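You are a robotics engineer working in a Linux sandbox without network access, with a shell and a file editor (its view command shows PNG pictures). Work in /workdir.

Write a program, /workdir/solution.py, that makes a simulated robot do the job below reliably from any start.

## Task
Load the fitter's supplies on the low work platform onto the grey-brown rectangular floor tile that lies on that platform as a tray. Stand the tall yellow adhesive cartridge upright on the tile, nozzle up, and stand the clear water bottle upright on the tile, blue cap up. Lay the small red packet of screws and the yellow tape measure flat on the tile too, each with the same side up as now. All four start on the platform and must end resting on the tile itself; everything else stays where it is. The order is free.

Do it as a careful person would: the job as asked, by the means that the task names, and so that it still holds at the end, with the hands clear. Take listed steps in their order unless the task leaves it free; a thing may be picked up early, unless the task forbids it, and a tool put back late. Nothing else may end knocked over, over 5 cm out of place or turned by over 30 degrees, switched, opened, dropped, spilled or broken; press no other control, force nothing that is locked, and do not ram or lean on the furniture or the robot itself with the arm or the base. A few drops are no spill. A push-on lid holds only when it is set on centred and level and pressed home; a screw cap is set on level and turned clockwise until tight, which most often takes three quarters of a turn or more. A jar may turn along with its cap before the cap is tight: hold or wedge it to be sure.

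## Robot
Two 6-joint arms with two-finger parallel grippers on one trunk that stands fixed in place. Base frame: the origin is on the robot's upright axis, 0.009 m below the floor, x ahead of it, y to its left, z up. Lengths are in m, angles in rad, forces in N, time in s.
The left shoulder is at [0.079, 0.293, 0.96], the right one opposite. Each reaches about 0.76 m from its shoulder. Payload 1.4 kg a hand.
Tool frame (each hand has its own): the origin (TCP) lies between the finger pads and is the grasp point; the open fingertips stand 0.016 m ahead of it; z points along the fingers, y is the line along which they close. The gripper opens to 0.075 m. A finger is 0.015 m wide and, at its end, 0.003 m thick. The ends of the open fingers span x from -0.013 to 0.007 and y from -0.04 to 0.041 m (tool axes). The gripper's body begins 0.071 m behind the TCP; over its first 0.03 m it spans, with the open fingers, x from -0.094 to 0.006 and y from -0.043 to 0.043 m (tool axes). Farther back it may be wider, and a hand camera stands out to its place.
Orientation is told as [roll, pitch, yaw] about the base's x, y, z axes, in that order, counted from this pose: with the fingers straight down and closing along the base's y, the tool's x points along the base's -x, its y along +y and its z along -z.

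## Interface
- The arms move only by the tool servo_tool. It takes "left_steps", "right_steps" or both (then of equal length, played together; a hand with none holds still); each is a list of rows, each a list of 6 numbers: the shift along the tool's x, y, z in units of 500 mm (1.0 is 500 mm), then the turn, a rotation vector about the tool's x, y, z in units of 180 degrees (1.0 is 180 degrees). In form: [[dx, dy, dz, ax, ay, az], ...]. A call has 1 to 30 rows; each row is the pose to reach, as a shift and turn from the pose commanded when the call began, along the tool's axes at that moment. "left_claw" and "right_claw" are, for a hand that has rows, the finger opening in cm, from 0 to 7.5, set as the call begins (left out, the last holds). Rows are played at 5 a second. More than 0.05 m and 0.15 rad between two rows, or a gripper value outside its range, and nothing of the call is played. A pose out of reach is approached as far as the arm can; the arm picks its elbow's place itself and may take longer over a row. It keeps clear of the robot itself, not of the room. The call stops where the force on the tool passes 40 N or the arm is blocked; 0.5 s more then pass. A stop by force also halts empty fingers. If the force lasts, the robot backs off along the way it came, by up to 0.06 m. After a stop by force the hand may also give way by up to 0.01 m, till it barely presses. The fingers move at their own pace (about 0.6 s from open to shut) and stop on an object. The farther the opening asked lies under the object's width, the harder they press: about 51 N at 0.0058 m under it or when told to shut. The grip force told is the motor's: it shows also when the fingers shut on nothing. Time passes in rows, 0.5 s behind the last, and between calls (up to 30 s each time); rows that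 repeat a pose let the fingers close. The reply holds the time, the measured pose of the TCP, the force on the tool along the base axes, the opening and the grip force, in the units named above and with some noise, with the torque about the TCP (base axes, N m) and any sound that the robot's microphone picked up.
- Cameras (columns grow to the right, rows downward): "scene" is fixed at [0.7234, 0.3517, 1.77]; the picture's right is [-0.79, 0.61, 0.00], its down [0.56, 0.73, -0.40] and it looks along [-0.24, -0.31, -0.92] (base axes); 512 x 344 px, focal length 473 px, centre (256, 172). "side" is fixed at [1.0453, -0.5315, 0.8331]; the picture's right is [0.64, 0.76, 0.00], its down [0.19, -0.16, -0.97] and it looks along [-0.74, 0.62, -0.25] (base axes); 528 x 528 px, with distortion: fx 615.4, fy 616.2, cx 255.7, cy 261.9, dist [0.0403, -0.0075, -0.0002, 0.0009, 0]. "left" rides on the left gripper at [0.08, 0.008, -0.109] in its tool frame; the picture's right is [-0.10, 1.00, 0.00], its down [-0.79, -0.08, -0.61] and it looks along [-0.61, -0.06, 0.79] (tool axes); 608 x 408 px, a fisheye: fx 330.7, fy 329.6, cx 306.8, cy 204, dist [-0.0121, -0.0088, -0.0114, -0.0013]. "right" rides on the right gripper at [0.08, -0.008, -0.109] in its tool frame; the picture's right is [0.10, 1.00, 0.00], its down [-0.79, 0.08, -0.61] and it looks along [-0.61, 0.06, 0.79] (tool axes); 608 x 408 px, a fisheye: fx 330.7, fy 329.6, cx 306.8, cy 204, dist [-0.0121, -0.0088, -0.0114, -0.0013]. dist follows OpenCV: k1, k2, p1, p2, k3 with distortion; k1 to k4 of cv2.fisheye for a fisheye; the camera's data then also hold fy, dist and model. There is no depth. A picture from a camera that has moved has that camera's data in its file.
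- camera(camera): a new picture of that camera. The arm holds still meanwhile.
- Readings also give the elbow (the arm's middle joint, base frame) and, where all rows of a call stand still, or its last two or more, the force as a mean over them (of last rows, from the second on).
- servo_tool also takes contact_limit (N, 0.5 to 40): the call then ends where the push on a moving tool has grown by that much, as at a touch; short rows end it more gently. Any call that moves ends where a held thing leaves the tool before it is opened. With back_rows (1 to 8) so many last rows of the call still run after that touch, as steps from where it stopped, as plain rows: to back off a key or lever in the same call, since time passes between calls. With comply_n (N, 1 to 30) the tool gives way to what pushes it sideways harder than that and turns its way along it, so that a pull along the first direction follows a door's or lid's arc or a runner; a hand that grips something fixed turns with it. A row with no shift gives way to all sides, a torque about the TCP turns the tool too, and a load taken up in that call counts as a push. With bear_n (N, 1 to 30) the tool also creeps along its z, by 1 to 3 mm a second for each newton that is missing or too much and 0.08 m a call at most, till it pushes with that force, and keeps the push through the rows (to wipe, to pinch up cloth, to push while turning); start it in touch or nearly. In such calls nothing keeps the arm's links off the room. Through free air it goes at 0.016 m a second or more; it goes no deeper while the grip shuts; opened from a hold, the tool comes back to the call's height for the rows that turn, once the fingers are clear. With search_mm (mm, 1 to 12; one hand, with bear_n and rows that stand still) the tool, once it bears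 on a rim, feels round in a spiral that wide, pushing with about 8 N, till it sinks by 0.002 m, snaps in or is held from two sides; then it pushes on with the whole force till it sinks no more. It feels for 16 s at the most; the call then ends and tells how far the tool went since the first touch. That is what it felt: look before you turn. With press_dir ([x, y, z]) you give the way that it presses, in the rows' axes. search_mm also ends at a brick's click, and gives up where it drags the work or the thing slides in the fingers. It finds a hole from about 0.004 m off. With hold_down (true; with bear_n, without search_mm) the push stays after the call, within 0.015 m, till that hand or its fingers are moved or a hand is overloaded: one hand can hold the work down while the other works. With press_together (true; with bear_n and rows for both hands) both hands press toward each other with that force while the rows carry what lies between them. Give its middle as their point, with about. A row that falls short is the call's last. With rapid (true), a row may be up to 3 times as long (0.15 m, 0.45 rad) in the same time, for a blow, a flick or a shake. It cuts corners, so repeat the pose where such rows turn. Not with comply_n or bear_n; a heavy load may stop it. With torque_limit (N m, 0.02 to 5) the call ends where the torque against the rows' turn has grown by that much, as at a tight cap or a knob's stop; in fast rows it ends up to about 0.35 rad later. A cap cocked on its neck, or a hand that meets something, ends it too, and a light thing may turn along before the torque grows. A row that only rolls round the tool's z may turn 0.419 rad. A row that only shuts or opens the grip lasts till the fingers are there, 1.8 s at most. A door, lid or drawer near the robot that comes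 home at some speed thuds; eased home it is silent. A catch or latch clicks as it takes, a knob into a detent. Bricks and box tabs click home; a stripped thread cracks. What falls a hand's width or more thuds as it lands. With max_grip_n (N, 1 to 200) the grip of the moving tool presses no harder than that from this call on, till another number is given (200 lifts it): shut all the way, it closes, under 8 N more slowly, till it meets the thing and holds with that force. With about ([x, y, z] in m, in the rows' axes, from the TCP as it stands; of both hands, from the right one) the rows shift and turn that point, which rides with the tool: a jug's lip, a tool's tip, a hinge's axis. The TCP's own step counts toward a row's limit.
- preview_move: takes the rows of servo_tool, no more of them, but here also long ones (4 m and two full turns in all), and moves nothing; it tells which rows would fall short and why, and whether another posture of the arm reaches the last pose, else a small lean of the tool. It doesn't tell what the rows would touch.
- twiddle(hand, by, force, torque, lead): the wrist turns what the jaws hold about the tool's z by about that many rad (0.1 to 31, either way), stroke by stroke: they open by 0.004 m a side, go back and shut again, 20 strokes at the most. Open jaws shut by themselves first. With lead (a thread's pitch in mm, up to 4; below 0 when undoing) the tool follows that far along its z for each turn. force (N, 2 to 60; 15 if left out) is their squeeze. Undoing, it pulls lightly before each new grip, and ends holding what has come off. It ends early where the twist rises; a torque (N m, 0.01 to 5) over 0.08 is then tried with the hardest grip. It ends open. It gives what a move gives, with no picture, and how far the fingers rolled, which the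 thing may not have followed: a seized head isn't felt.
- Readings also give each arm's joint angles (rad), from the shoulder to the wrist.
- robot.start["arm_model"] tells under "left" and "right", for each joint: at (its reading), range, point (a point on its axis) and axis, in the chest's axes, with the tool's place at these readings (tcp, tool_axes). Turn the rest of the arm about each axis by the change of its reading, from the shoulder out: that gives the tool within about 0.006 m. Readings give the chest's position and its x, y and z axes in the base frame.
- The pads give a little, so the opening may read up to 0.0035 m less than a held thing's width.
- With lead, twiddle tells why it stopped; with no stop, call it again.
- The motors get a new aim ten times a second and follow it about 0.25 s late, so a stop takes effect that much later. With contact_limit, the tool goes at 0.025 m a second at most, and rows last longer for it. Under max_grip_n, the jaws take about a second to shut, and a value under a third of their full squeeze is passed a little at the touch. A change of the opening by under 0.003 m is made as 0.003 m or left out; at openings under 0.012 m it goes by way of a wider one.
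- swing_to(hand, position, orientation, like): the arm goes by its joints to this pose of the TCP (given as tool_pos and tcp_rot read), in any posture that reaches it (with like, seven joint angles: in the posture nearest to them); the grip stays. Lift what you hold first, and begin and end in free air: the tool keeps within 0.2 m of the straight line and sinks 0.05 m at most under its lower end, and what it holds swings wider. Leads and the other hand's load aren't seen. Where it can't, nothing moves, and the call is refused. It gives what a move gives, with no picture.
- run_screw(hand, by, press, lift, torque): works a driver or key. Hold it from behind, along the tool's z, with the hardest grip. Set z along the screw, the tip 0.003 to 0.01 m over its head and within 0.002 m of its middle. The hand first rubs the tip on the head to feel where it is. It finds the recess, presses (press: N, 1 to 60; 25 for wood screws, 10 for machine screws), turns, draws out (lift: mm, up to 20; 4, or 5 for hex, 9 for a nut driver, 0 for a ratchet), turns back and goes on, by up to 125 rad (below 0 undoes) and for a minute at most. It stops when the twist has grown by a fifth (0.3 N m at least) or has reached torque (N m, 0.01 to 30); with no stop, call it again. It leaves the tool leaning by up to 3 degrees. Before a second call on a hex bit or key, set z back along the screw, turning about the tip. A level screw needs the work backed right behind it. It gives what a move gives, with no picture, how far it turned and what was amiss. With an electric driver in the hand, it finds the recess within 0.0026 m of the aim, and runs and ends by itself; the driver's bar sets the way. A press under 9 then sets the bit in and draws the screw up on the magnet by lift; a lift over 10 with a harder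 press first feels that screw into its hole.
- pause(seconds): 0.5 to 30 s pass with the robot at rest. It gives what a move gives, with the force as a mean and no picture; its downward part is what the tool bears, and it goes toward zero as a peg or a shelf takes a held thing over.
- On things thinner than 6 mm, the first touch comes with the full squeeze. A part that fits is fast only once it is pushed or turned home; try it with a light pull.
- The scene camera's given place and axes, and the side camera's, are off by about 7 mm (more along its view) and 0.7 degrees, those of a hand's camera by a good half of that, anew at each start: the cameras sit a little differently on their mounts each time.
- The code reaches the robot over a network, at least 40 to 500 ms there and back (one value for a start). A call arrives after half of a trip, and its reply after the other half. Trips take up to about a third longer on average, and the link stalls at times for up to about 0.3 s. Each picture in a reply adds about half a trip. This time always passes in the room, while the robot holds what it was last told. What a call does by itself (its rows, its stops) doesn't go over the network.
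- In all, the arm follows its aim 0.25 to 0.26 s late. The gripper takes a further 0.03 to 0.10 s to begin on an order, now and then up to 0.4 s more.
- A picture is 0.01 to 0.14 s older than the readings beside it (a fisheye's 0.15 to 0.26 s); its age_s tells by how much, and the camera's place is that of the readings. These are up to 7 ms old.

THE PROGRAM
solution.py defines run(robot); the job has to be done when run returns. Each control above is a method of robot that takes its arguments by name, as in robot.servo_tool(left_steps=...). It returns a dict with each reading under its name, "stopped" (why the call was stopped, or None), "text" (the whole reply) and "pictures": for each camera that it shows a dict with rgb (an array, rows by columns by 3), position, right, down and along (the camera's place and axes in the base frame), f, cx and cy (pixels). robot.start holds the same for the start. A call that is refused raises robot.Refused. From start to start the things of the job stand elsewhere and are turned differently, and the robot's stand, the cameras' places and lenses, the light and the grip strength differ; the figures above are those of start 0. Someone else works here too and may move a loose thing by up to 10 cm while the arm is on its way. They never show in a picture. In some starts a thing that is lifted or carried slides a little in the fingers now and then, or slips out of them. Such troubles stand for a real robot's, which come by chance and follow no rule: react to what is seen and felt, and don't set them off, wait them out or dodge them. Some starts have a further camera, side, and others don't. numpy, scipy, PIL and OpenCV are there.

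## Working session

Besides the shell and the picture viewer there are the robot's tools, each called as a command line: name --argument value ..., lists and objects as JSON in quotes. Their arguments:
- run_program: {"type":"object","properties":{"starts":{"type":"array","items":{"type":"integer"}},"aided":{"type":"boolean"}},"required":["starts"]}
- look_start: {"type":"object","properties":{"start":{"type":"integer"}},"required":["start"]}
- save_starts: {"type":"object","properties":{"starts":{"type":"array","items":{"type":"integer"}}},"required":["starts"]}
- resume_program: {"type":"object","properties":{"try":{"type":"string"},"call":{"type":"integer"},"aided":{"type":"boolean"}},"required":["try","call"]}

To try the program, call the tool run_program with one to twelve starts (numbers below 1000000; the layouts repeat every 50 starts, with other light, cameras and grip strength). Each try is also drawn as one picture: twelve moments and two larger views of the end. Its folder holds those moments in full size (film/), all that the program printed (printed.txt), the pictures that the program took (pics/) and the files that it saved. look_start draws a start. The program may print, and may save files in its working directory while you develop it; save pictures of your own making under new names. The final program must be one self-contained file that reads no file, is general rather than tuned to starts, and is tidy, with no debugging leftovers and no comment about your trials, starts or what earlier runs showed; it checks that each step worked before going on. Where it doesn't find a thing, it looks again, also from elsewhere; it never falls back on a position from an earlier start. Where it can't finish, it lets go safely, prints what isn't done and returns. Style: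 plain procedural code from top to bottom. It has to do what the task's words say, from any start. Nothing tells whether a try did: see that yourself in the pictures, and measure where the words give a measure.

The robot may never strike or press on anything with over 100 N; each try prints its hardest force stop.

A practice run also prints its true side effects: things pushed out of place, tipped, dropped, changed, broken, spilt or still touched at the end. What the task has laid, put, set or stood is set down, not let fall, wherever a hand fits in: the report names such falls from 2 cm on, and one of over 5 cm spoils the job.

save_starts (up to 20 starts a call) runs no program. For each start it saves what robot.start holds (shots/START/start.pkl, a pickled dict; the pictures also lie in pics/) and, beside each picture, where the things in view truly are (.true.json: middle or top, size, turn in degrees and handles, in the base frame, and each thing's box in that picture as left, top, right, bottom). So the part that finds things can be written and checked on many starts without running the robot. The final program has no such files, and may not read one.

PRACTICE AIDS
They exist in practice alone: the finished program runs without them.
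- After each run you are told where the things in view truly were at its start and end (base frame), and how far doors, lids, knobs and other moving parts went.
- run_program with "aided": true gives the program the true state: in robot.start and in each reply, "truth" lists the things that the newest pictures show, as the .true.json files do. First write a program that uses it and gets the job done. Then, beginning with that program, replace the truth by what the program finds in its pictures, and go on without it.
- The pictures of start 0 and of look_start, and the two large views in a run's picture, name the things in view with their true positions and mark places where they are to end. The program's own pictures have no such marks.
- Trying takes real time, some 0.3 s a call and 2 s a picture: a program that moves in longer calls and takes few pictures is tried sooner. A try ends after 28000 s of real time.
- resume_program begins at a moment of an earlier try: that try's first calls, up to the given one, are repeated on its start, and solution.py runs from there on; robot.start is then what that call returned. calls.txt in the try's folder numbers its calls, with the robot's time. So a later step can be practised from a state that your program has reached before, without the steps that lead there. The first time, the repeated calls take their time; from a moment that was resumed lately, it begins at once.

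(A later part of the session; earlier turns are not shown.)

```bash
cd /workdir && wc -l src/*.py && cat src/a_base.py src/b_vision.py
```

```text
  188 src/a_base.py
  221 src/b_vision.py
   91 src/c_find.py
  261 src/d_world.py
  276 src/e_plan.py
  109 src/f_move.py
  185 src/g_task.py
 1331 total
"""Load the cartridge, the bottle, the screw packet and the tape measure onto the tile.

The program surveys the platform with the scene camera and both hand cameras, which also
calibrates the arms. Then it takes one thing after the other: it plans a grasp and a free
place, closes in under the hand camera, carries the thing low and sets it down by touch.
Poses are 4 x 4 matrices in the base frame; lengths are in metres.
"""
import itertools

import cv2
import numpy as np
from scipy import ndimage
from scipy.spatial import cKDTree
from scipy.spatial.transform import Rotation

HANDS = ("right", "left")
SIDE = {"left": 1.0, "right": -1.0}
THINGS = ("tape", "cartridge", "bottle", "packet")
TALL = ("cartridge", "bottle")

# Sizes along each thing's own x, y and z; its origin is the middle of its underside.
SIZE = {
    "deck": (0.300, 0.600, 0.0),
    "tile": (0.150, 0.260, 0.008),
    "tape": (0.069, 0.069, 0.036),
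    "packet": (0.075, 0.050, 0.026),
    "cartridge": (0.047, 0.047, 0.230),
    "bottle": (0.062, 0.062, 0.220),
}
WEIGHT = {"tape": 2.4, "packet": 1.4, "cartridge": 4.2, "bottle": 5.2}  # N
# Heights and radii of the round things.
PROFILE = {
    "cartridge": ([0.0, 0.215, 0.216, 0.230], [0.0235, 0.0235, 0.008, 0.008]),
    "bottle": ([0.0, 0.152, 0.200, 0.220], [0.031, 0.031, 0.015, 0.015]),
}
# The part of the room in which the platform is sought: x range, y range and rough height.
WORK_X, WORK_Y, WORK_Z = (0.18, 0.82), (-0.52, 0.54), 0.50

FINGERS_DOWN = np.diag([-1.0, 1.0, -1.0])
FULL_OPENING = 0.075
# A finger's outline as its hand camera sees it: tool x, distance outside the pad, tool z.
FINGER_OUTLINE = np.array([
    [-0.0344, 0.0, -0.0238], [-0.0229, 0.0, -0.0054], [-0.0092, 0.0, 0.0120],
    [-0.0027, 0.0, 0.0158], [0.0060, 0.0, 0.0131], [0.0060, 0.0021, 0.0132],
    [0.0060, 0.0068, -0.0131], [0.0060, 0.0102, -0.0216], [0.0060, 0.0162, -0.0356],
    [0.0060, 0.0217, -0.0491], [0.0060, 0.0229, -0.0539], [0.0060, 0.0225, -0.0678]])


# ---------------------------------------------------------------- geometry

def frame(position, axes=np.eye(3)):
    pose = np.eye(4)
    pose[:3, :3], pose[:3, 3] = axes, position
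    return pose


def turn(vector):
    return cv2.Rodrigues(np.array(vector, float))[0]


def upright(position, yaw=0.0):
    return frame(position, turn([0, 0, yaw]))


def yaw_of(pose):
    """Heading of a thing or a tool, told by its y axis."""
    return np.arctan2(-pose[0, 1], pose[1, 1])


def apply(pose, points):
    return np.asarray(points, float) @ pose[:3, :3].T + pose[:3, 3]


def nudge(pose, change):
    """Shift a pose by change[:3] and turn it about its own origin by change[3:], in base axes."""
    return frame(pose[:3, 3] + change[:3], turn(change[3:]) @ pose[:3, :3])


def shifted(pose, shift):
    return frame(pose[:3, 3] + shift, pose[:3, :3])


def difference(start, end):
    """The change that nudges start into end."""
    twist = Rotation.from_matrix(end[:3, :3] @ start[:3, :3].T).as_rotvec()
    return np.r_[end[:3, 3] - start[:3, 3], twist]


def ramp(value, low, high):
    return np.clip((value - low) / (high - low), 0, 1)


def grid(*ranges):
    return np.stack(np.meshgrid(*ranges, indexing="ij"), -1)


def arc(radius, height, angles):
    angles = np.asarray(angles, float)
    return np.c_[radius * np.cos(angles), radius * np.sin(angles), np.full(len(angles), height)]


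def circle(radius, height, count=36):
    return arc(radius, height, np.arange(count) * 2 * np.pi / count)


def corners(length, width, *heights):
    return grid([-length / 2, length / 2], [-width / 2, width / 2], heights).reshape(-1, 3)


def rounded_block(side, height):
    """Surface points of a square block with well rounded edges (a superellipsoid)."""
    ring = circle(1.0, 0.0, 40)
    ring /= np.sum(abs(ring) ** 6.9, 1, keepdims=True) ** (1 / 6.9)
    section = arc(1.0, 0.0, np.linspace(-1.15, 1.15, 9))
    section /= np.sum(abs(section) ** 4.4, 1, keepdims=True) ** (1 / 4.4)
    return np.vstack([ring * out * side / 2 + [0, 0, (1 + up) * height / 2] for out, up, _ in section])


def tool_pose(position, yaw, tilt, lean=0.0):
    """Fingers down, tilted forward by tilt, leant sideways by lean and headed along yaw."""
    return frame(position, turn([0, 0, yaw]) @ turn([lean, 0, 0]) @ turn([0, -tilt, 0]) @ FINGERS_DOWN)


def between(start, end, shares):
    change = difference(start, end)
    return [nudge(start, change * share) for share in shares]


def outside(pose, size, points):
    """How far points lie outside a rectangle, seen from above (negative inside)."""
    local = apply(np.linalg.inv(pose), points)[..., :2]
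    return (abs(local) - np.array(size[:2]) / 2).max(-1)


# ---------------------------------------------------------------- arm kinematics

ARM_BASE = np.array([0.06, 0.30, 0.96])
SHOULDER_OUT, UPPER_ARM, FOREARM, FOREARM_BEND, WRIST_LINK = 0.02, 0.264, 0.2522, 0.2402, 0.074
WRIST_IN_TOOL = np.array([-0.044, 0.0, -0.1663])


def bearing(hand, position):
    """Direction from an arm's base to a place."""
    return np.arctan2(position[1] - SIDE[hand] * ARM_BASE[1], position[0] - ARM_BASE[0])


def posture(hand, tools):
    """Joint places and axes for one or many tool poses, and how far inside its reach the arm is."""
    base = ARM_BASE * [1, SIDE[hand], 1]
    up = np.array([0.0, 0.0, 1.0])
    along = tools[..., :3, 2]
    wrist = tools[..., :3, 3] + tools[..., :3, :3] @ WRIST_IN_TOOL
    out = (wrist - base) * [1, 1, 0]
    out = out / np.linalg.norm(out, axis=-1, keepdims=True)
    across = np.cross(up, out)
    pitch = np.arctan2(-along[..., 2], np.sum(along * out, -1))
    link = out * np.cos(pitch)[..., None] - up * np.sin(pitch)[..., None]
    shoulder, knuckle = base + SHOULDER_OUT * out, wrist - WRIST_LINK * link
    span = np.linalg.norm(knuckle - shoulder, axis=-1)
    dip = np.arctan2(shoulder[..., 2] - knuckle[..., 2], np.sum((knuckle - shoulder) * out, -1))
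    excess = UPPER_ARM ** 2 - FOREARM ** 2
    upper = dip - np.arccos(np.clip((span ** 2 + excess) / (2 * span * UPPER_ARM), -1, 1))
    fore = dip + np.arccos(np.clip((span ** 2 - excess) / (2 * span * FOREARM), -1, 1))
    elbow = shoulder + UPPER_ARM * (out * np.cos(upper)[..., None] - up * np.sin(upper)[..., None])
    swivel = np.cross(link, across)
    roll = np.arccos(np.clip(-np.sum(swivel * tools[..., :3, 0], -1), -1, 1))
    spare_angle = np.min([0.489 - upper, 1.536 - abs(pitch - fore - FOREARM_BEND), 2.059 - roll,
                          3.054 - FOREARM_BEND - fore + upper], axis=0)
    return {"points": [base, shoulder, elbow, knuckle, wrist, wrist],
            "axes": [up, across, across, across, swivel, along],
            "spare": np.minimum(UPPER_ARM + FOREARM - span, 0.1 * spare_angle)}


def jacobian(hand, tool):
    """How the tool's pose changes with the angle of each joint."""
    arm = posture(hand, tool)
    return np.transpose([np.r_[np.cross(axis, tool[:3, 3] - point), axis]
                         for point, axis in zip(arm["points"], arm["axes"])])


def error_basis(hand, tool, backlash):
    """How the tool's pose changes with an offset in each joint, a shift of the arm, the wrist's sag and
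    the first joint's play; backlash tells, from -1 to 1, on which side of its play that joint is."""
    joints = jacobian(hand, tool)
    overhang = np.cross(tool[:3, 2], [0, 0, -1]) @ joints[3:, 3]
    return np.c_[joints, np.eye(6)[:, :3], joints[:, 3] * overhang, -joints[:, 0] * backlash]


# ---------------------------------------------------------------- pictures

def camera_pose(picture):
    axes = np.transpose([picture["right"], picture["down"], picture["along"]])
    return frame(picture["position"], Rotation.from_matrix(axes).as_matrix())


def white_balance(picture):
    """Channel gains that bring the room's near-grey surfaces to one tint in every camera."""
    rgb = picture["rgb"].reshape(-1, 3).astype(float) + 1
    grey = rgb[(rgb.max(1) < 1.4 * rgb.min(1)) & (rgb.min(1) > 55) & (rgb.max(1) < 240)]
    if len(grey) < 1000:
        return np.ones(3)
    return np.clip([1.08, 1.0, 0.93] / np.median(grey / grey[:, 1:2], axis=0), 0.8, 1.25)


def make_view(picture, gains):
    """A picture with, for each colour, a membership map and a contrast map for finding edges."""
    rgb = (picture["rgb"] * gains).astype(np.float32)
    r, g, b = cv2.split(cv2.GaussianBlur(rgb, (0, 0), 0.8) + 3)
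    green, blue = g / r, b / g
    yellow = ramp(green - blue, 0.17, 0.30) * ramp(green, 0.60, 0.68) * ramp(blue, 0.70, 0.58)
    grey = ramp(b / r, 0.56, 0.70)
    colours = {
        "yellow": (yellow, g - 1.2 * b),
        "disc": (1 - yellow, 1.2 * b - g),
        "red": (ramp(green, 0.60, 0.48) * ramp(blue - green, 0.08, 0.20), r - 1.6 * g),
        "blue": (ramp(b / r, 1.35, 1.9) * ramp(b - r, 8, 20), b - r),
        "grey": (grey * ramp(g, 30, 45), b),
        "wood": ((1 - grey) * ramp(green, 0.92, 0.84), r - b),
        "dark": (ramp(r, 110, 70), -80 * np.log(r + 60)),
    }
    return {"pose": camera_pose(picture), "colours": colours, "light": g,
            "focal": np.array([picture["f"], picture.get("fy", picture["f"])]),
            "centre": np.array([picture["cx"], picture["cy"]]) - 0.5,
            "fisheye": picture.get("model") == "fisheye", "dist": picture.get("dist", [0, 0]),
            "open": np.pad(np.ones(np.subtract(g.shape, 4), np.float32), 2), "edges": {}}


def project(view, points, camera=None):
    camera = view["pose"] if camera is None else camera
    local = (points - camera[:3, 3]) @ camera[:3, :3]
    off_axis = np.hypot(local[..., 0], local[..., 1]) + 1e-12
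    if view["fisheye"]:
        radius, terms = np.minimum(np.arctan2(off_axis, local[..., 2]), 1.35), view["dist"][:4]
    else:
        radius, terms = np.minimum(off_axis / np.maximum(local[..., 2], 1e-6), 1.5), view["dist"][:2]
    radius = radius * (1 + sum(k * radius ** (2 * i + 2) for i, k in enumerate(terms)))
    return local[..., :2] * (radius / off_axis)[..., None] * view["focal"] + view["centre"]


def sample(image, pixels):
    return ndimage.map_coordinates(image, [pixels[..., 1], pixels[..., 0]], order=1, mode="nearest")


def finger_outlines(opening):
    finger = FINGER_OUTLINE + [0, opening / 2, 0]
    return [finger, finger * [1, -1, 1]]


def mask_hand(view, tool, opening):
    """Mark what the hand's own fingers and body cover in its camera's picture."""
    covered = np.zeros(view["open"].shape, np.uint8)
    for finger in finger_outlines(opening):
        outline = np.vstack([finger, finger[-1] - [0.09, 0, 0], finger[0] - [0.05, 0, 0.03]])
        cv2.fillPoly(covered, [project(view, apply(tool, outline)).round().astype(np.int32)], 1)
    covered[int(project(view, apply(tool, [0.006, 0, -0.056]))[1]):] = 1
    view["open"] = view["open"] * (1 - cv2.dilate(covered, np.ones((7, 7), np.uint8)))


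def mask_arm(view, hand, tool):
    """Mark what an arm covers in another camera's picture."""
    chain = [*posture(hand, tool)["points"], *apply(tool, [[0.07, 0, -0.12], [-0.05, 0, -0.08], [0, 0, -0.02]])]
    covered = np.zeros(view["open"].shape, np.uint8)
    for point in np.vstack([np.linspace(start, end, 8) for start, end in zip(chain, chain[1:])]):
        depth = (point - view["pose"][:3, 3]) @ view["pose"][:3, 2]
        if depth > 0.05:
            cv2.circle(covered, project(view, point).astype(int).tolist(), int(0.06 * view["focal"][0] / depth), 1, -1)
    view["open"] = view["open"] * (1 - covered)


# ---------------------------------------------------------------- outlines and fitting

# Convex parts whose silhouettes are traced: colour and corner points.
PARTS = {
    "tile": [("grey", corners(*SIZE["tile"][:2], 0.0065, SIZE["tile"][2]))],
    "tape": [("yellow", rounded_block(0.070, 0.0364)), ("disc", circle(0.0215, 0.036))],
    "packet": [("red", corners(0.049, 0.045, 0.026))],
    "bottle": [("blue", np.vstack([circle(0.0147, 0.2075), circle(0.0147, 0.220)]))],
}
SLEEVE = (0.0243, 0.010, 0.2044)  # the cartridge's yellow sleeve: radius, lower and upper end


def silhouette(vertices, eye):
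    """The closed outline of a convex body as seen from eye."""
    rays = vertices - eye
    rays /= np.linalg.norm(rays, axis=1, keepdims=True)
    axes = np.linalg.svd(rays.mean(0)[None])[2]
    flat = rays @ axes[1:].T / np.maximum(abs(rays @ axes[0]), 0.02)[:, None]
    order = cv2.convexHull((1000 * flat).astype(np.float32), returnPoints=False)[:, 0]
    return vertices[np.r_[order, order[0]]]


def outlines(name, eye):
    """Colour and outline of each traced part of a thing; eye is in the thing's frame."""
    if name == "fingers":
        return [("dark", finger) for finger in finger_outlines(FULL_OPENING)]
    if name != "cartridge":
        return [(colour, silhouette(vertices, eye)) for colour, vertices in PARTS[name]]
    radius, low, high = SLEEVE
    half = np.arccos(min(radius / np.hypot(eye[0], eye[1]), 0.99))
    angles = np.arctan2(eye[1], eye[0]) + np.linspace(-half, half, 13)
    lower = arc(radius, low, angles)
    return [("yellow", np.vstack([lower, arc(radius, high, angles[::-1]), lower[:1]]))]


def hidden(eye, points, others):
    """Which points lie behind one of the tall things, seen from eye."""
    covered = np.zeros(points.shape[:-1], bool)
    for name in TALL:
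        if name in others:
            to_thing = np.linalg.inv(others[name])
            start = apply(to_thing, points)
            ray = apply(to_thing, eye) - start
            ends = (np.array([0, SIZE[name][2]]) - start[..., 2:]) / (ray[..., 2:] + 1e-9)
            first, last = np.maximum(ends.min(-1), 0), np.minimum(ends.max(-1), 1)
            nearest = -np.sum(start[..., :2] * ray[..., :2], -1) / (np.sum(ray[..., :2] ** 2, -1) + 1e-12)
            passing = start + np.clip(nearest, first, last)[..., None] * ray
            radius = np.interp(passing[..., 2], *PROFILE[name]) + 0.003
            covered |= (first < last) & (np.hypot(passing[..., 0], passing[..., 1]) < radius)
    return covered


def trace(view, name, pose, reach, others):
    """Seek a thing's edges within reach pixels of where the pose puts them.

    Gives, for each edge found, the model point, the pixel and the edge's normal; and how many
    outline points were in sight, of how many in all.
    """
    eye = view["pose"][:3, 3]
    others = {other: place for other, place in others.items() if other != name}
    offsets = np.arange(-reach - 2, reach + 2.1, 0.5)
    found, in_sight, total = [], 0, 0
    for colour, outline in outlines(name, apply(np.linalg.inv(pose), eye)):
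        drawn = project(view, apply(pose, outline))
        run = np.r_[0, np.cumsum(np.linalg.norm(np.diff(drawn, axis=0), axis=1) + 1e-6)]
        count = int(np.clip(run[-1] / 3, 16, 90))
        stations = (np.arange(count) + 0.5) * run[-1] / count
        model, ahead = (np.transpose([np.interp(at, run, column) for column in outline.T])
                        for at in (stations, stations + 0.01 * run[-1] / count))
        pixels = project(view, apply(pose, model))
        normals = (project(view, apply(pose, ahead)) - pixels)[:, ::-1] * [1, -1]
        normals *= np.sign(cv2.contourArea(pixels.astype(np.float32), oriented=True))
        normals /= np.linalg.norm(normals, axis=1, keepdims=True) + 1e-12
        lines = pixels[:, None] + offsets[:, None] * normals[:, None]
        member, contrast = (sample(image, lines) for image in view["colours"][colour])
        unmasked = sample(view["open"], lines) > 0.99
        step = contrast[:, 2:-6] - contrast[:, 6:-2]
        merit = step * (0.1 + member[:, :-8]) * unmasked[:, :-8] * unmasked[:, 8:]
        if colour not in ("grey", "dark"):
            merit = merit * (1.3 - member[:, 8:])
        rows, best = np.arange(count), merit.argmax(1)
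        around = np.clip(best[:, None] + np.arange(-3, 4), 0, step.shape[1] - 1)
        weight = np.maximum(step[rows[:, None], around], 1e-3) ** 4
        offset = np.sum(weight * offsets[4:-4][around], 1) / weight.sum(1)
        middle = len(offsets) // 2
        visible = unmasked[:, middle - 4] & unmasked[:, middle + 4] & ~hidden(eye, apply(pose, model), others)
        good = visible & (merit[rows, best] > 2.5) & (member[rows, best] > 0.3)
        found.append(np.c_[model, pixels + offset[:, None] * normals, normals][good])
        in_sight, total = in_sight + visible.sum(), total + count
    return np.vstack(found), in_sight, total


def misfit(view, edges, pose, camera=None):
    """Distance in pixels of each traced edge from the model's outline."""
    return np.sum((project(view, apply(pose, edges[:, :3]), camera) - edges[:, 3:5]) * edges[:, 5:], 1)


def solve(terms, values, mean, information, scale):
    """Two steps of robust least squares with a Gaussian prior; gives the values and their information.

    Each term is a residual function and the indices of the values that it takes; scale is the size
    of a good residual.
    """
    for _ in range(2):
        normal, gradient = information.copy(), information @ (values - mean)
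        for function, indices in terms:
            residual = function(values[indices])
            slopes = np.array([function(values[indices] + 1e-6 * unit) - residual
                               for unit in np.eye(len(indices))]) / 1e-6
            weighted = slopes / (4 * scale ** 2 * (1 + (residual / (2 * scale)) ** 2) ** 2)
            normal[np.ix_(indices, indices)] += weighted @ slopes.T
            gradient[indices] += weighted @ residual
        values = values - np.linalg.solve(normal, gradient)
    return values, normal


def fit(views, name, guess, spread, slack, others):
    """Fit a thing's pose to its edges, from a guess that is within about slack metres of it.

    Gives the pose, the share of the outline in sight that matches, and how much of it is in sight.
    """
    information = np.diag(1 / np.square(spread))
    change, pose = np.zeros(6), guess
    for share in (1.0, 0.7, 0.4, 0.2, 0.0):
        terms, reaches = [], []
        for view in views:
            distance = np.linalg.norm(view["pose"][:3, 3] - apply(pose, [0, 0, SIZE.get(name, [0] * 3)[2] / 2]))
            reaches.append(round(np.clip(share * slack * view["focal"][0] / distance, 3, 30)))
            edges = trace(view, name, pose, reaches[-1], others)[0]
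            terms.append((lambda c, v=view, e=edges: misfit(v, e, nudge(guess, c)), np.arange(6)))
        change = solve(terms, change, 0.0, information, max(reaches) / 4)[0]
        pose = nudge(guess, change)
    matched, in_sight, shown = 0, 0, 0.0
    for view in views:
        edges, seen, total = trace(view, name, pose, 4, others)
        matched += np.sum(abs(misfit(view, edges, pose)) < 2.0)
        in_sight, shown = in_sight + seen, shown + seen / total
    return pose, matched / max(in_sight, 1), shown
```

```bash
cd /workdir && cat src/c_find.py src/d_world.py
```

```text
# ---------------------------------------------------------------- finding things

def find_rectangle(view, size, height, colour, surround, patch=None):
    """Where a level rectangle of one colour has another around it, and how clearly.

    The tile's pose may be given as patch: its area then counts as having the colour.
    """
    cell = 0.005
    cells = grid(np.arange(*WORK_X, cell), np.arange(*WORK_Y, cell), [height + size[2]])[:, :, 0]
    pixels = project(view, cells)
    inner, outer = ((sample(view["colours"][name][0], pixels) - 0.5) * sample(view["open"], pixels)
                    for name in (colour, surround))
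    if patch is not None:
        inner[outside(patch, SIZE["tile"], cells) < -0.02] = 0.5
    steps = np.arange(-int(np.hypot(*size[:2]) / 2 / cell) - 5, int(np.hypot(*size[:2]) / 2 / cell) + 6)
    offsets = grid(steps * cell, steps * cell, [0.0])[:, :, 0]
    best, best_score = None, -np.inf
    for yaw in np.radians(np.arange(-90, 90, 2)):
        edge = outside(upright([0, 0, 0], yaw), size, offsets)
        zones = ((inner / 2, edge < -0.02), (inner / 2, abs(edge + 0.011) < 0.009), (outer, abs(edge - 0.011) < 0.009))
        score = sum(cv2.filter2D(image, -1, (zone / zone.sum()).astype(np.float32), borderType=cv2.BORDER_CONSTANT)
                    for image, zone in zones)
        if score.max() > best_score:
            best, best_score = upright([*cells.reshape(-1, 3)[score.argmax(), :2], height], yaw), score.max()
    return best, best_score


def standing_spread(name):
    """How far a fit may move a standing thing, as a change for nudge."""
    return [0.02, 0.02, 0.004, 1e-5, 1e-5, 1e-5 if name in TALL else 0.5]


def marks(name):
    """Points on a standing thing, each set with the colour that it has to show."""
    if name == "tape":
        return [("yellow", circle(0.027, 0.034, 10)), ("disc", circle(0.013, 0.036, 6))]
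    if name == "packet":
        return [("red", np.vstack([circle(0.018, 0.026, 10), circle(0.008, 0.026, 4)]))]
    if name == "bottle":
        return [("blue", circle(0.009, 0.214, 6))]
    return [("yellow", np.vstack([circle(0.018, height, 5) for height in (0.02, 0.06, 0.10, 0.14, 0.17)]))]


def candidates(views, name, places, others):
    """The few places of a grid where the pictures show the thing's colours best."""
    score = np.ones(places.shape[:2])
    for colour, points in marks(name):
        points = places[:, :, None] + points
        agreed, seen = 0.0, 0.0
        for view in views:
            pixels = project(view, points)
            in_sight = sample(view["open"], pixels) * ~hidden(view["pose"][:3, 3], points, others)
            agreed = agreed + np.mean(in_sight * sample(view["colours"][colour][0], pixels), -1)
            seen = seen + np.mean(in_sight, -1)
        score *= agreed / (seen + 0.15)
    score = ndimage.gaussian_filter(score, 0.7)
    peaks = (score == ndimage.maximum_filter(score, 9)) & (score > 0.2)
    return places[peaks][np.argsort(-score[peaks])[:3]]


def card_beside_label(views, pose):
    """How much brighter it is at the ends of the packet's label than at its sides."""
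    strips = grid([-0.033, -0.030, 0.030, 0.033], np.linspace(-0.018, 0.018, 7), [0.026]).reshape(2, -1, 3)
    total = 0.0
    for view in views:
        ends, sides = (project(view, apply(pose, points)) for points in (strips, strips[..., [1, 0, 2]]))
        if min(sample(view["open"], pixels).mean() for pixels in (ends, sides)) > 0.7:
            ends, sides = (np.median(sample(view["light"], pixels), 1).min() for pixels in (ends, sides))
            total += np.log(ends / sides)
    return total


def find_thing(views, name, height, others, near=None, radius=0.14):
    """A standing thing's pose, sought over the whole platform or around near; None if it isn't seen."""
    others = {other: place for other, place in others.items() if other != name}
    ranges = (WORK_X, WORK_Y) if near is None else [(at - radius, at + radius) for at in near[:2, 3]]
    places = grid(*(np.arange(*limits, 0.004) for limits in ranges), [height])[:, :, 0]
    spread = standing_spread(name)
    best_match, best = 0.55, None
    for place in candidates(views, name, places, others):
        for yaw in [0.0] if name in TALL else np.radians([0, 30, 60]):
            pose, match, shown = fit(views, name, upright(place, yaw), spread, 0.010, others)
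            if match > best_match and shown > 0.4 and abs(pose[2, 3] - height) < 0.025:
                best_match, best = match, pose
        if best_match > 0.8:
            break
    if best is not None and name == "packet" and card_beside_label(views, best) < 0:
        best = fit(views, name, nudge(best, [0, 0, 0, 0, 0, np.pi / 2]), spread, 0.003, others)[0]
    return best


# ---------------------------------------------------------------- what is known of the world

# One vector with its covariance holds the deck's height, each thing's x, y, height over the deck
# and yaw, each arm's errors (see error_basis) and the error of the scene camera's pose.
PARTS_OF_STATE = {"height": 1, "tile": 4, **dict.fromkeys(THINGS, 4), "right": 11, "left": 11, "scene": 6}
STATE_SIZE = sum(PARTS_OF_STATE.values())
INDEX = dict(zip(PARTS_OF_STATE, np.split(np.arange(STATE_SIZE), np.cumsum(list(PARTS_OF_STATE.values())))))
HAND_PLAY = [0.001] * 3 + [0.005] * 3  # what is left of a hand's error from picture to picture
BACKLASH = 0.0045  # rad that an arm's first joint turns to either side before the arm follows


def read_tool(reading, hand):
    axes = Rotation.from_euler("xyz", reading[f"{hand}_tcp_rot"]).as_matrix() @ FINGERS_DOWN
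    return frame(reading[f"{hand}_tool_pos"], axes)


def set_state(world, key, values, covariance):
    index = INDEX[key]
    world["state"][index] = values
    world["covariance"][index], world["covariance"][:, index] = 0.0, 0.0
    world["covariance"][np.ix_(index, index)] = covariance


def new_world(start):
    world = {"reading": start, "state": np.zeros(STATE_SIZE), "covariance": np.eye(STATE_SIZE),
             "poses": {}, "views": [], "failed": [], "mount": {}, "given_mount": {},
             "drag": dict.fromkeys(HANDS, np.zeros(6)), "load": dict.fromkeys(HANDS, 0.0),
             "backlash": dict.fromkeys(HANDS, 0.0),
             "gains": {camera: white_balance(start["pictures"][camera]) for camera in ("scene", *HANDS)}}
    set_state(world, "height", WORK_Z, 0.02 ** 2)
    set_state(world, "scene", 0.0, np.diag(np.square([0.006, 0.006, 0.012, 0.01, 0.01, 0.01])))
    for hand in HANDS:
        # The arms' errors are large in angle, but small at the fingertips over the work.
        typical = tool_pose([0.42, 0.15 * SIDE[hand], 0.75], 0.0, 0.0)
        mixing = np.eye(11)
        mixing[6:9, :6] = -jacobian(hand, typical)[:3]
        mixing *= [0.015, 0.02, 0.02, 0.06, 0.03, 0.07, 0.005, 0.005, 0.004, 0.015, 0.002]
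        set_state(world, hand, np.r_[np.zeros(9), 0.018, BACKLASH], mixing @ mixing.T)
        mount = np.linalg.inv(read_tool(start, hand)) @ camera_pose(start["pictures"][hand])
        world["mount"][hand] = world["given_mount"][hand] = mount
    return world


def deck_height(world):
    return world["state"][0]


def tool_error(world, hand, tool):
    return error_basis(hand, tool, world["backlash"][hand]) @ world["state"][INDEX[hand]]


def true_tool(world, hand):
    tool = read_tool(world["reading"], hand)
    return nudge(tool, tool_error(world, hand, tool))


def footprint(name):
    """Discs that outline a thing seen from above: their middles and their radius."""
    if name in TALL:
        return np.zeros((1, 3)), SIZE[name][0] / 2
    radius = 0.006
    middles = grid(*(np.linspace(radius - side / 2, side / 2 - radius, 4) for side in SIZE[name][:2]), [0.0])
    if name == "tape":  # its hook may stand out at any corner
        middles[::3, ::3] *= 1.13
    return np.delete(middles.reshape(-1, 3), [5, 6, 9, 10], 0), radius


def tile_margins(world, name, pose):
    """How far a thing's outermost and innermost points lie within the tile's edges."""
    middles, radius = footprint(name)
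    within = -outside(world["poses"]["tile"], SIZE["tile"], apply(pose, middles))
    return within.min() - radius, within.max() + radius


def set_pose(world, name, pose):
    """Take a thing to be about here, whatever was known of it before."""
    level, doubt = 0.0, 0.0005
    if name != "tile":
        least, most = tile_margins(world, name, pose)
        if least > -0.008:
            level = SIZE["tile"][2]
        elif most > 0.0:
            level, doubt = SIZE["tile"][2] / 2, 0.005
    world["poses"][name] = upright([*pose[:2, 3], deck_height(world) + level], yaw_of(pose))
    set_state(world, name, [*pose[:2, 3], level, yaw_of(pose)],
              np.diag(np.square([0.03, 0.03, doubt, 1e-4 if name in TALL else 0.2])))


def view_pose(view, errors, play):
    if view["camera"] == "scene":
        return nudge(view["given"], errors)
    return nudge(view["tool"], view["basis"] @ errors + play) @ view["mount"]


def take_view(robot, world, camera):
    view = make_view(robot.camera(camera=camera)["pictures"][camera], world["gains"][camera])
    view.update(camera=camera, given=view["pose"])
    if camera in HANDS:
        tool = view["given"] @ np.linalg.inv(world["given_mount"][camera])
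        view.update(tool=tool, basis=error_basis(camera, tool, world["backlash"][camera]), mount=world["mount"][camera])
    view["pose"] = view_pose(view, world["state"][INDEX[camera]], 0.0)
    if camera in HANDS:
        mask_hand(view, view["pose"] @ np.linalg.inv(view["mount"]), world["reading"][f"{camera}_grip_width"])
    for hand in HANDS:
        if hand != camera:
            mask_arm(view, hand, true_tool(world, hand))
    return view


def adjust(world, views, names, reaches, keep=True):
    """Fit the things' places and the cameras' errors together to the edges in these views.

    A view's "seen" may hold, in its camera's frame, where it was found to show a thing: the first
    edges are sought there. With keep, the state's covariance takes in what the views tell.
    """
    size = STATE_SIZE + 6 * len(views)
    mean = np.r_[world["state"], np.zeros(6 * len(views))]
    information = np.diag(np.r_[np.zeros(STATE_SIZE), 1 / np.square(HAND_PLAY * len(views))])
    drift = np.zeros(STATE_SIZE)
    for name in names:
        drift[INDEX[name][:2]] = 0.0005 ** 2
    information[:STATE_SIZE, :STATE_SIZE] = np.linalg.inv(world["covariance"] + np.diag(drift))
    plays = np.arange(STATE_SIZE, size).reshape(-1, 6)
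    placing = np.concatenate([INDEX[key] for key in ("height", *names)])

    def places(part):
        return {name: upright([x, y, part[0] + level], yaw)
                for name, (x, y, level, yaw) in zip(names, part[1:len(placing)].reshape(-1, 4))}

    def residuals(part, view, edges):
        camera = view_pose(view, part[len(placing):-6], part[-6:])
        return np.concatenate([misfit(view, edges[name], pose, camera) for name, pose in places(part).items()])

    values = mean
    for reach in reaches:
        terms = []
        for view, play in zip(views, plays):
            seen = view.pop("seen", {})
            edges = {name: trace(view, name, view["pose"] @ seen[name] if name in seen else world["poses"][name],
                                 4 if name in seen else reach, world["poses"])[0] for name in names}
            terms.append((lambda part, v=view, e=edges: residuals(part, v, e),
                          np.r_[placing, INDEX[view["camera"]], play]))
        values, normal = solve(terms, values, mean, information, reach / 4)
        world["poses"].update(places(values[placing]))
        for view, play in zip(views, plays):
            view["pose"] = view_pose(view, values[INDEX[view["camera"]]], values[play])
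    world["state"] = values[:STATE_SIZE].copy()
    if keep:
        world["covariance"] = np.linalg.inv(normal)[:STATE_SIZE, :STATE_SIZE]


def calibrate_mount(world, hand, view):
    """Learn where a hand's camera really sits from the outline of its open fingers."""
    view["open"] = np.ones_like(view["open"])
    tool = view["pose"] @ np.linalg.inv(view["mount"])
    tool, match, _ = fit([view], "fingers", tool, [0.004] * 6, 0.010, {})
    if match > 0.6:
        world["mount"][hand] = np.linalg.inv(tool) @ view["pose"]
    return match > 0.6


def find_tile(world, view):
    pose, score = find_rectangle(view, SIZE["tile"], deck_height(world), "grey", "wood")
    pose, match, _ = fit([view], "tile", pose, [0.03, 0.03, 0.02, 0.05, 0.05, 0.1], 0.015, world["poses"])
    return pose if score > 0.4 and match > 0.45 else None


def calibrate(world, views):
    """Bring the first views into agreement, by the tile and then by all the things."""
    usable = []
    for view in views:
        tile = find_tile(world, view)
        if tile is not None and np.linalg.norm(tile[:2, 3] - world["poses"]["tile"][:2, 3]) < 0.10:
            view["seen"] = {"tile": np.linalg.inv(view["pose"]) @ tile}
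            usable.append(view)
    if len({view["camera"] for view in usable}) < 3:
        return False
    adjust(world, usable, ["tile"], (100, 16, 10, 6, 4), keep=False)
    for view in views:
        if not any(view is other for other in usable):
            view["pose"] = view_pose(view, world["state"][INDEX[view["camera"]]], 0.0)
    for reaches in ((8, 6, 4), (5, 3, 3)):
        for name in ("bottle", "cartridge", "tape", "packet"):
            pose = find_thing(views, name, deck_height(world), world["poses"])
            if pose is not None:
                set_pose(world, name, pose)
        adjust(world, views, list(world["poses"]), reaches, keep=reaches[-1] == 3)
    world["views"] = [{**view, "things": dict(world["poses"])} for view in views]
    return True


def update(world, view):
    """Check every thing in sight against a new view, follow those that have moved, and adjust."""
    view["seen"] = {}
    for name in ("bottle", "cartridge", "tape", "packet", "tile"):
        if name not in world["poses"]:
            continue
        expected = world["poses"][name]
        _, in_sight, total = trace(view, name, expected, 3, world["poses"])
        if in_sight < 0.25 * total:
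            continue
        pose, match, _ = fit([view], name, expected, standing_spread(name), 0.009, world["poses"])
        change, sight = difference(expected, pose), apply(expected, [0, 0, SIZE[name][2]]) - view["pose"][:3, 3]
        across = np.linalg.norm(np.cross(change[:3], sight)) / np.linalg.norm(sight)
        moved = max(across, 0.3 * np.linalg.norm(change[:3]), 0.1 * abs(change[5])) > 0.008
        if name == "tile":
            if moved or match < 0.4:
                continue
        elif moved or match < 0.6:
            pose = find_thing([view], name, deck_height(world) + 0.003, world["poses"], near=expected)
            if pose is None:
                if in_sight > 0.6 * total and match < 0.35:
                    del world["poses"][name]
                continue
            set_pose(world, name, pose)
        view["seen"][name] = np.linalg.inv(view["pose"]) @ pose
    found = dict(view["seen"])
    if found:
        adjust(world, [view], list(found), (16, 5, 3))
    return found


def look(robot, world, camera):
    """Take a picture and learn from it. The view's "shows" holds the things as this camera sees them."""
    view = take_view(robot, world, camera)
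    found = update(world, view)
    eye = view_pose(view, world["state"][INDEX[camera]], 0.0)
    view.update(shows={name: eye @ pose for name, pose in found.items()}, things=dict(world["poses"]))
    return view


def clutter(world):
    """Points that fill what else lies on the deck: where no recent view shows the bare deck or tile."""
    cell = 0.005
    sides = [np.arange(0.015 - side / 2, side / 2 - 0.015, cell) for side in SIZE["deck"][:2]]
    levels = np.arange(0.012, 0.08, 0.008)
    space = apply(world["deck"], grid(*sides, levels))
    points = space[:, :, 1:3]
    suspect, free = np.zeros(points.shape[:-1], bool), np.zeros(points.shape[:-1], bool)
    for view in world["views"]:
        eye, pixels = view["pose"][:3, 3], project(view, points)
        ground = eye + (points - eye) * (eye[2] - deck_height(world)) / (eye[2] - points[..., 2:])
        telling = ((sample(view["open"], pixels) > 0.99) & ~hidden(eye, ground, view["things"])
                   & (outside(world["deck"], SIZE["deck"], ground) < -0.008))
        known = np.max([view["colours"][colour][0] for colour in ("wood", "yellow", "red")], 0)
        plain = ((sample(cv2.GaussianBlur(known, (0, 0), 1.0), pixels) > 0.6)
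                 | (outside(world["poses"]["tile"], SIZE["tile"], ground) < 0.010)
                 & (sample(view["colours"]["grey"][0], pixels) > 0.2))
        free |= telling & plain
        suspect |= telling & ~plain
    for name, pose in world["poses"].items():
        free |= outside(pose, SIZE[name], points) < 0.004
    labels, _ = ndimage.label((suspect & ~free).any(2))
    taken = (labels > 0) & (np.bincount(labels.ravel())[labels] > 30)
    heights = taken * (0.036 + cell * ndimage.distance_transform_edt(taken))
    # The driver's bit is too thin to show; it sticks out of the narrow chuck toward the robot.
    narrow = ndimage.binary_erosion(taken & ~ndimage.binary_opening(taken, np.ones((1, 7))), np.ones((3, 2)))
    bit = np.any([ndimage.shift(narrow, (-step, 0), order=0) for step in range(10)], 0)
    return space[levels < np.maximum(heights, 0.032 * bit)[..., None]]
```

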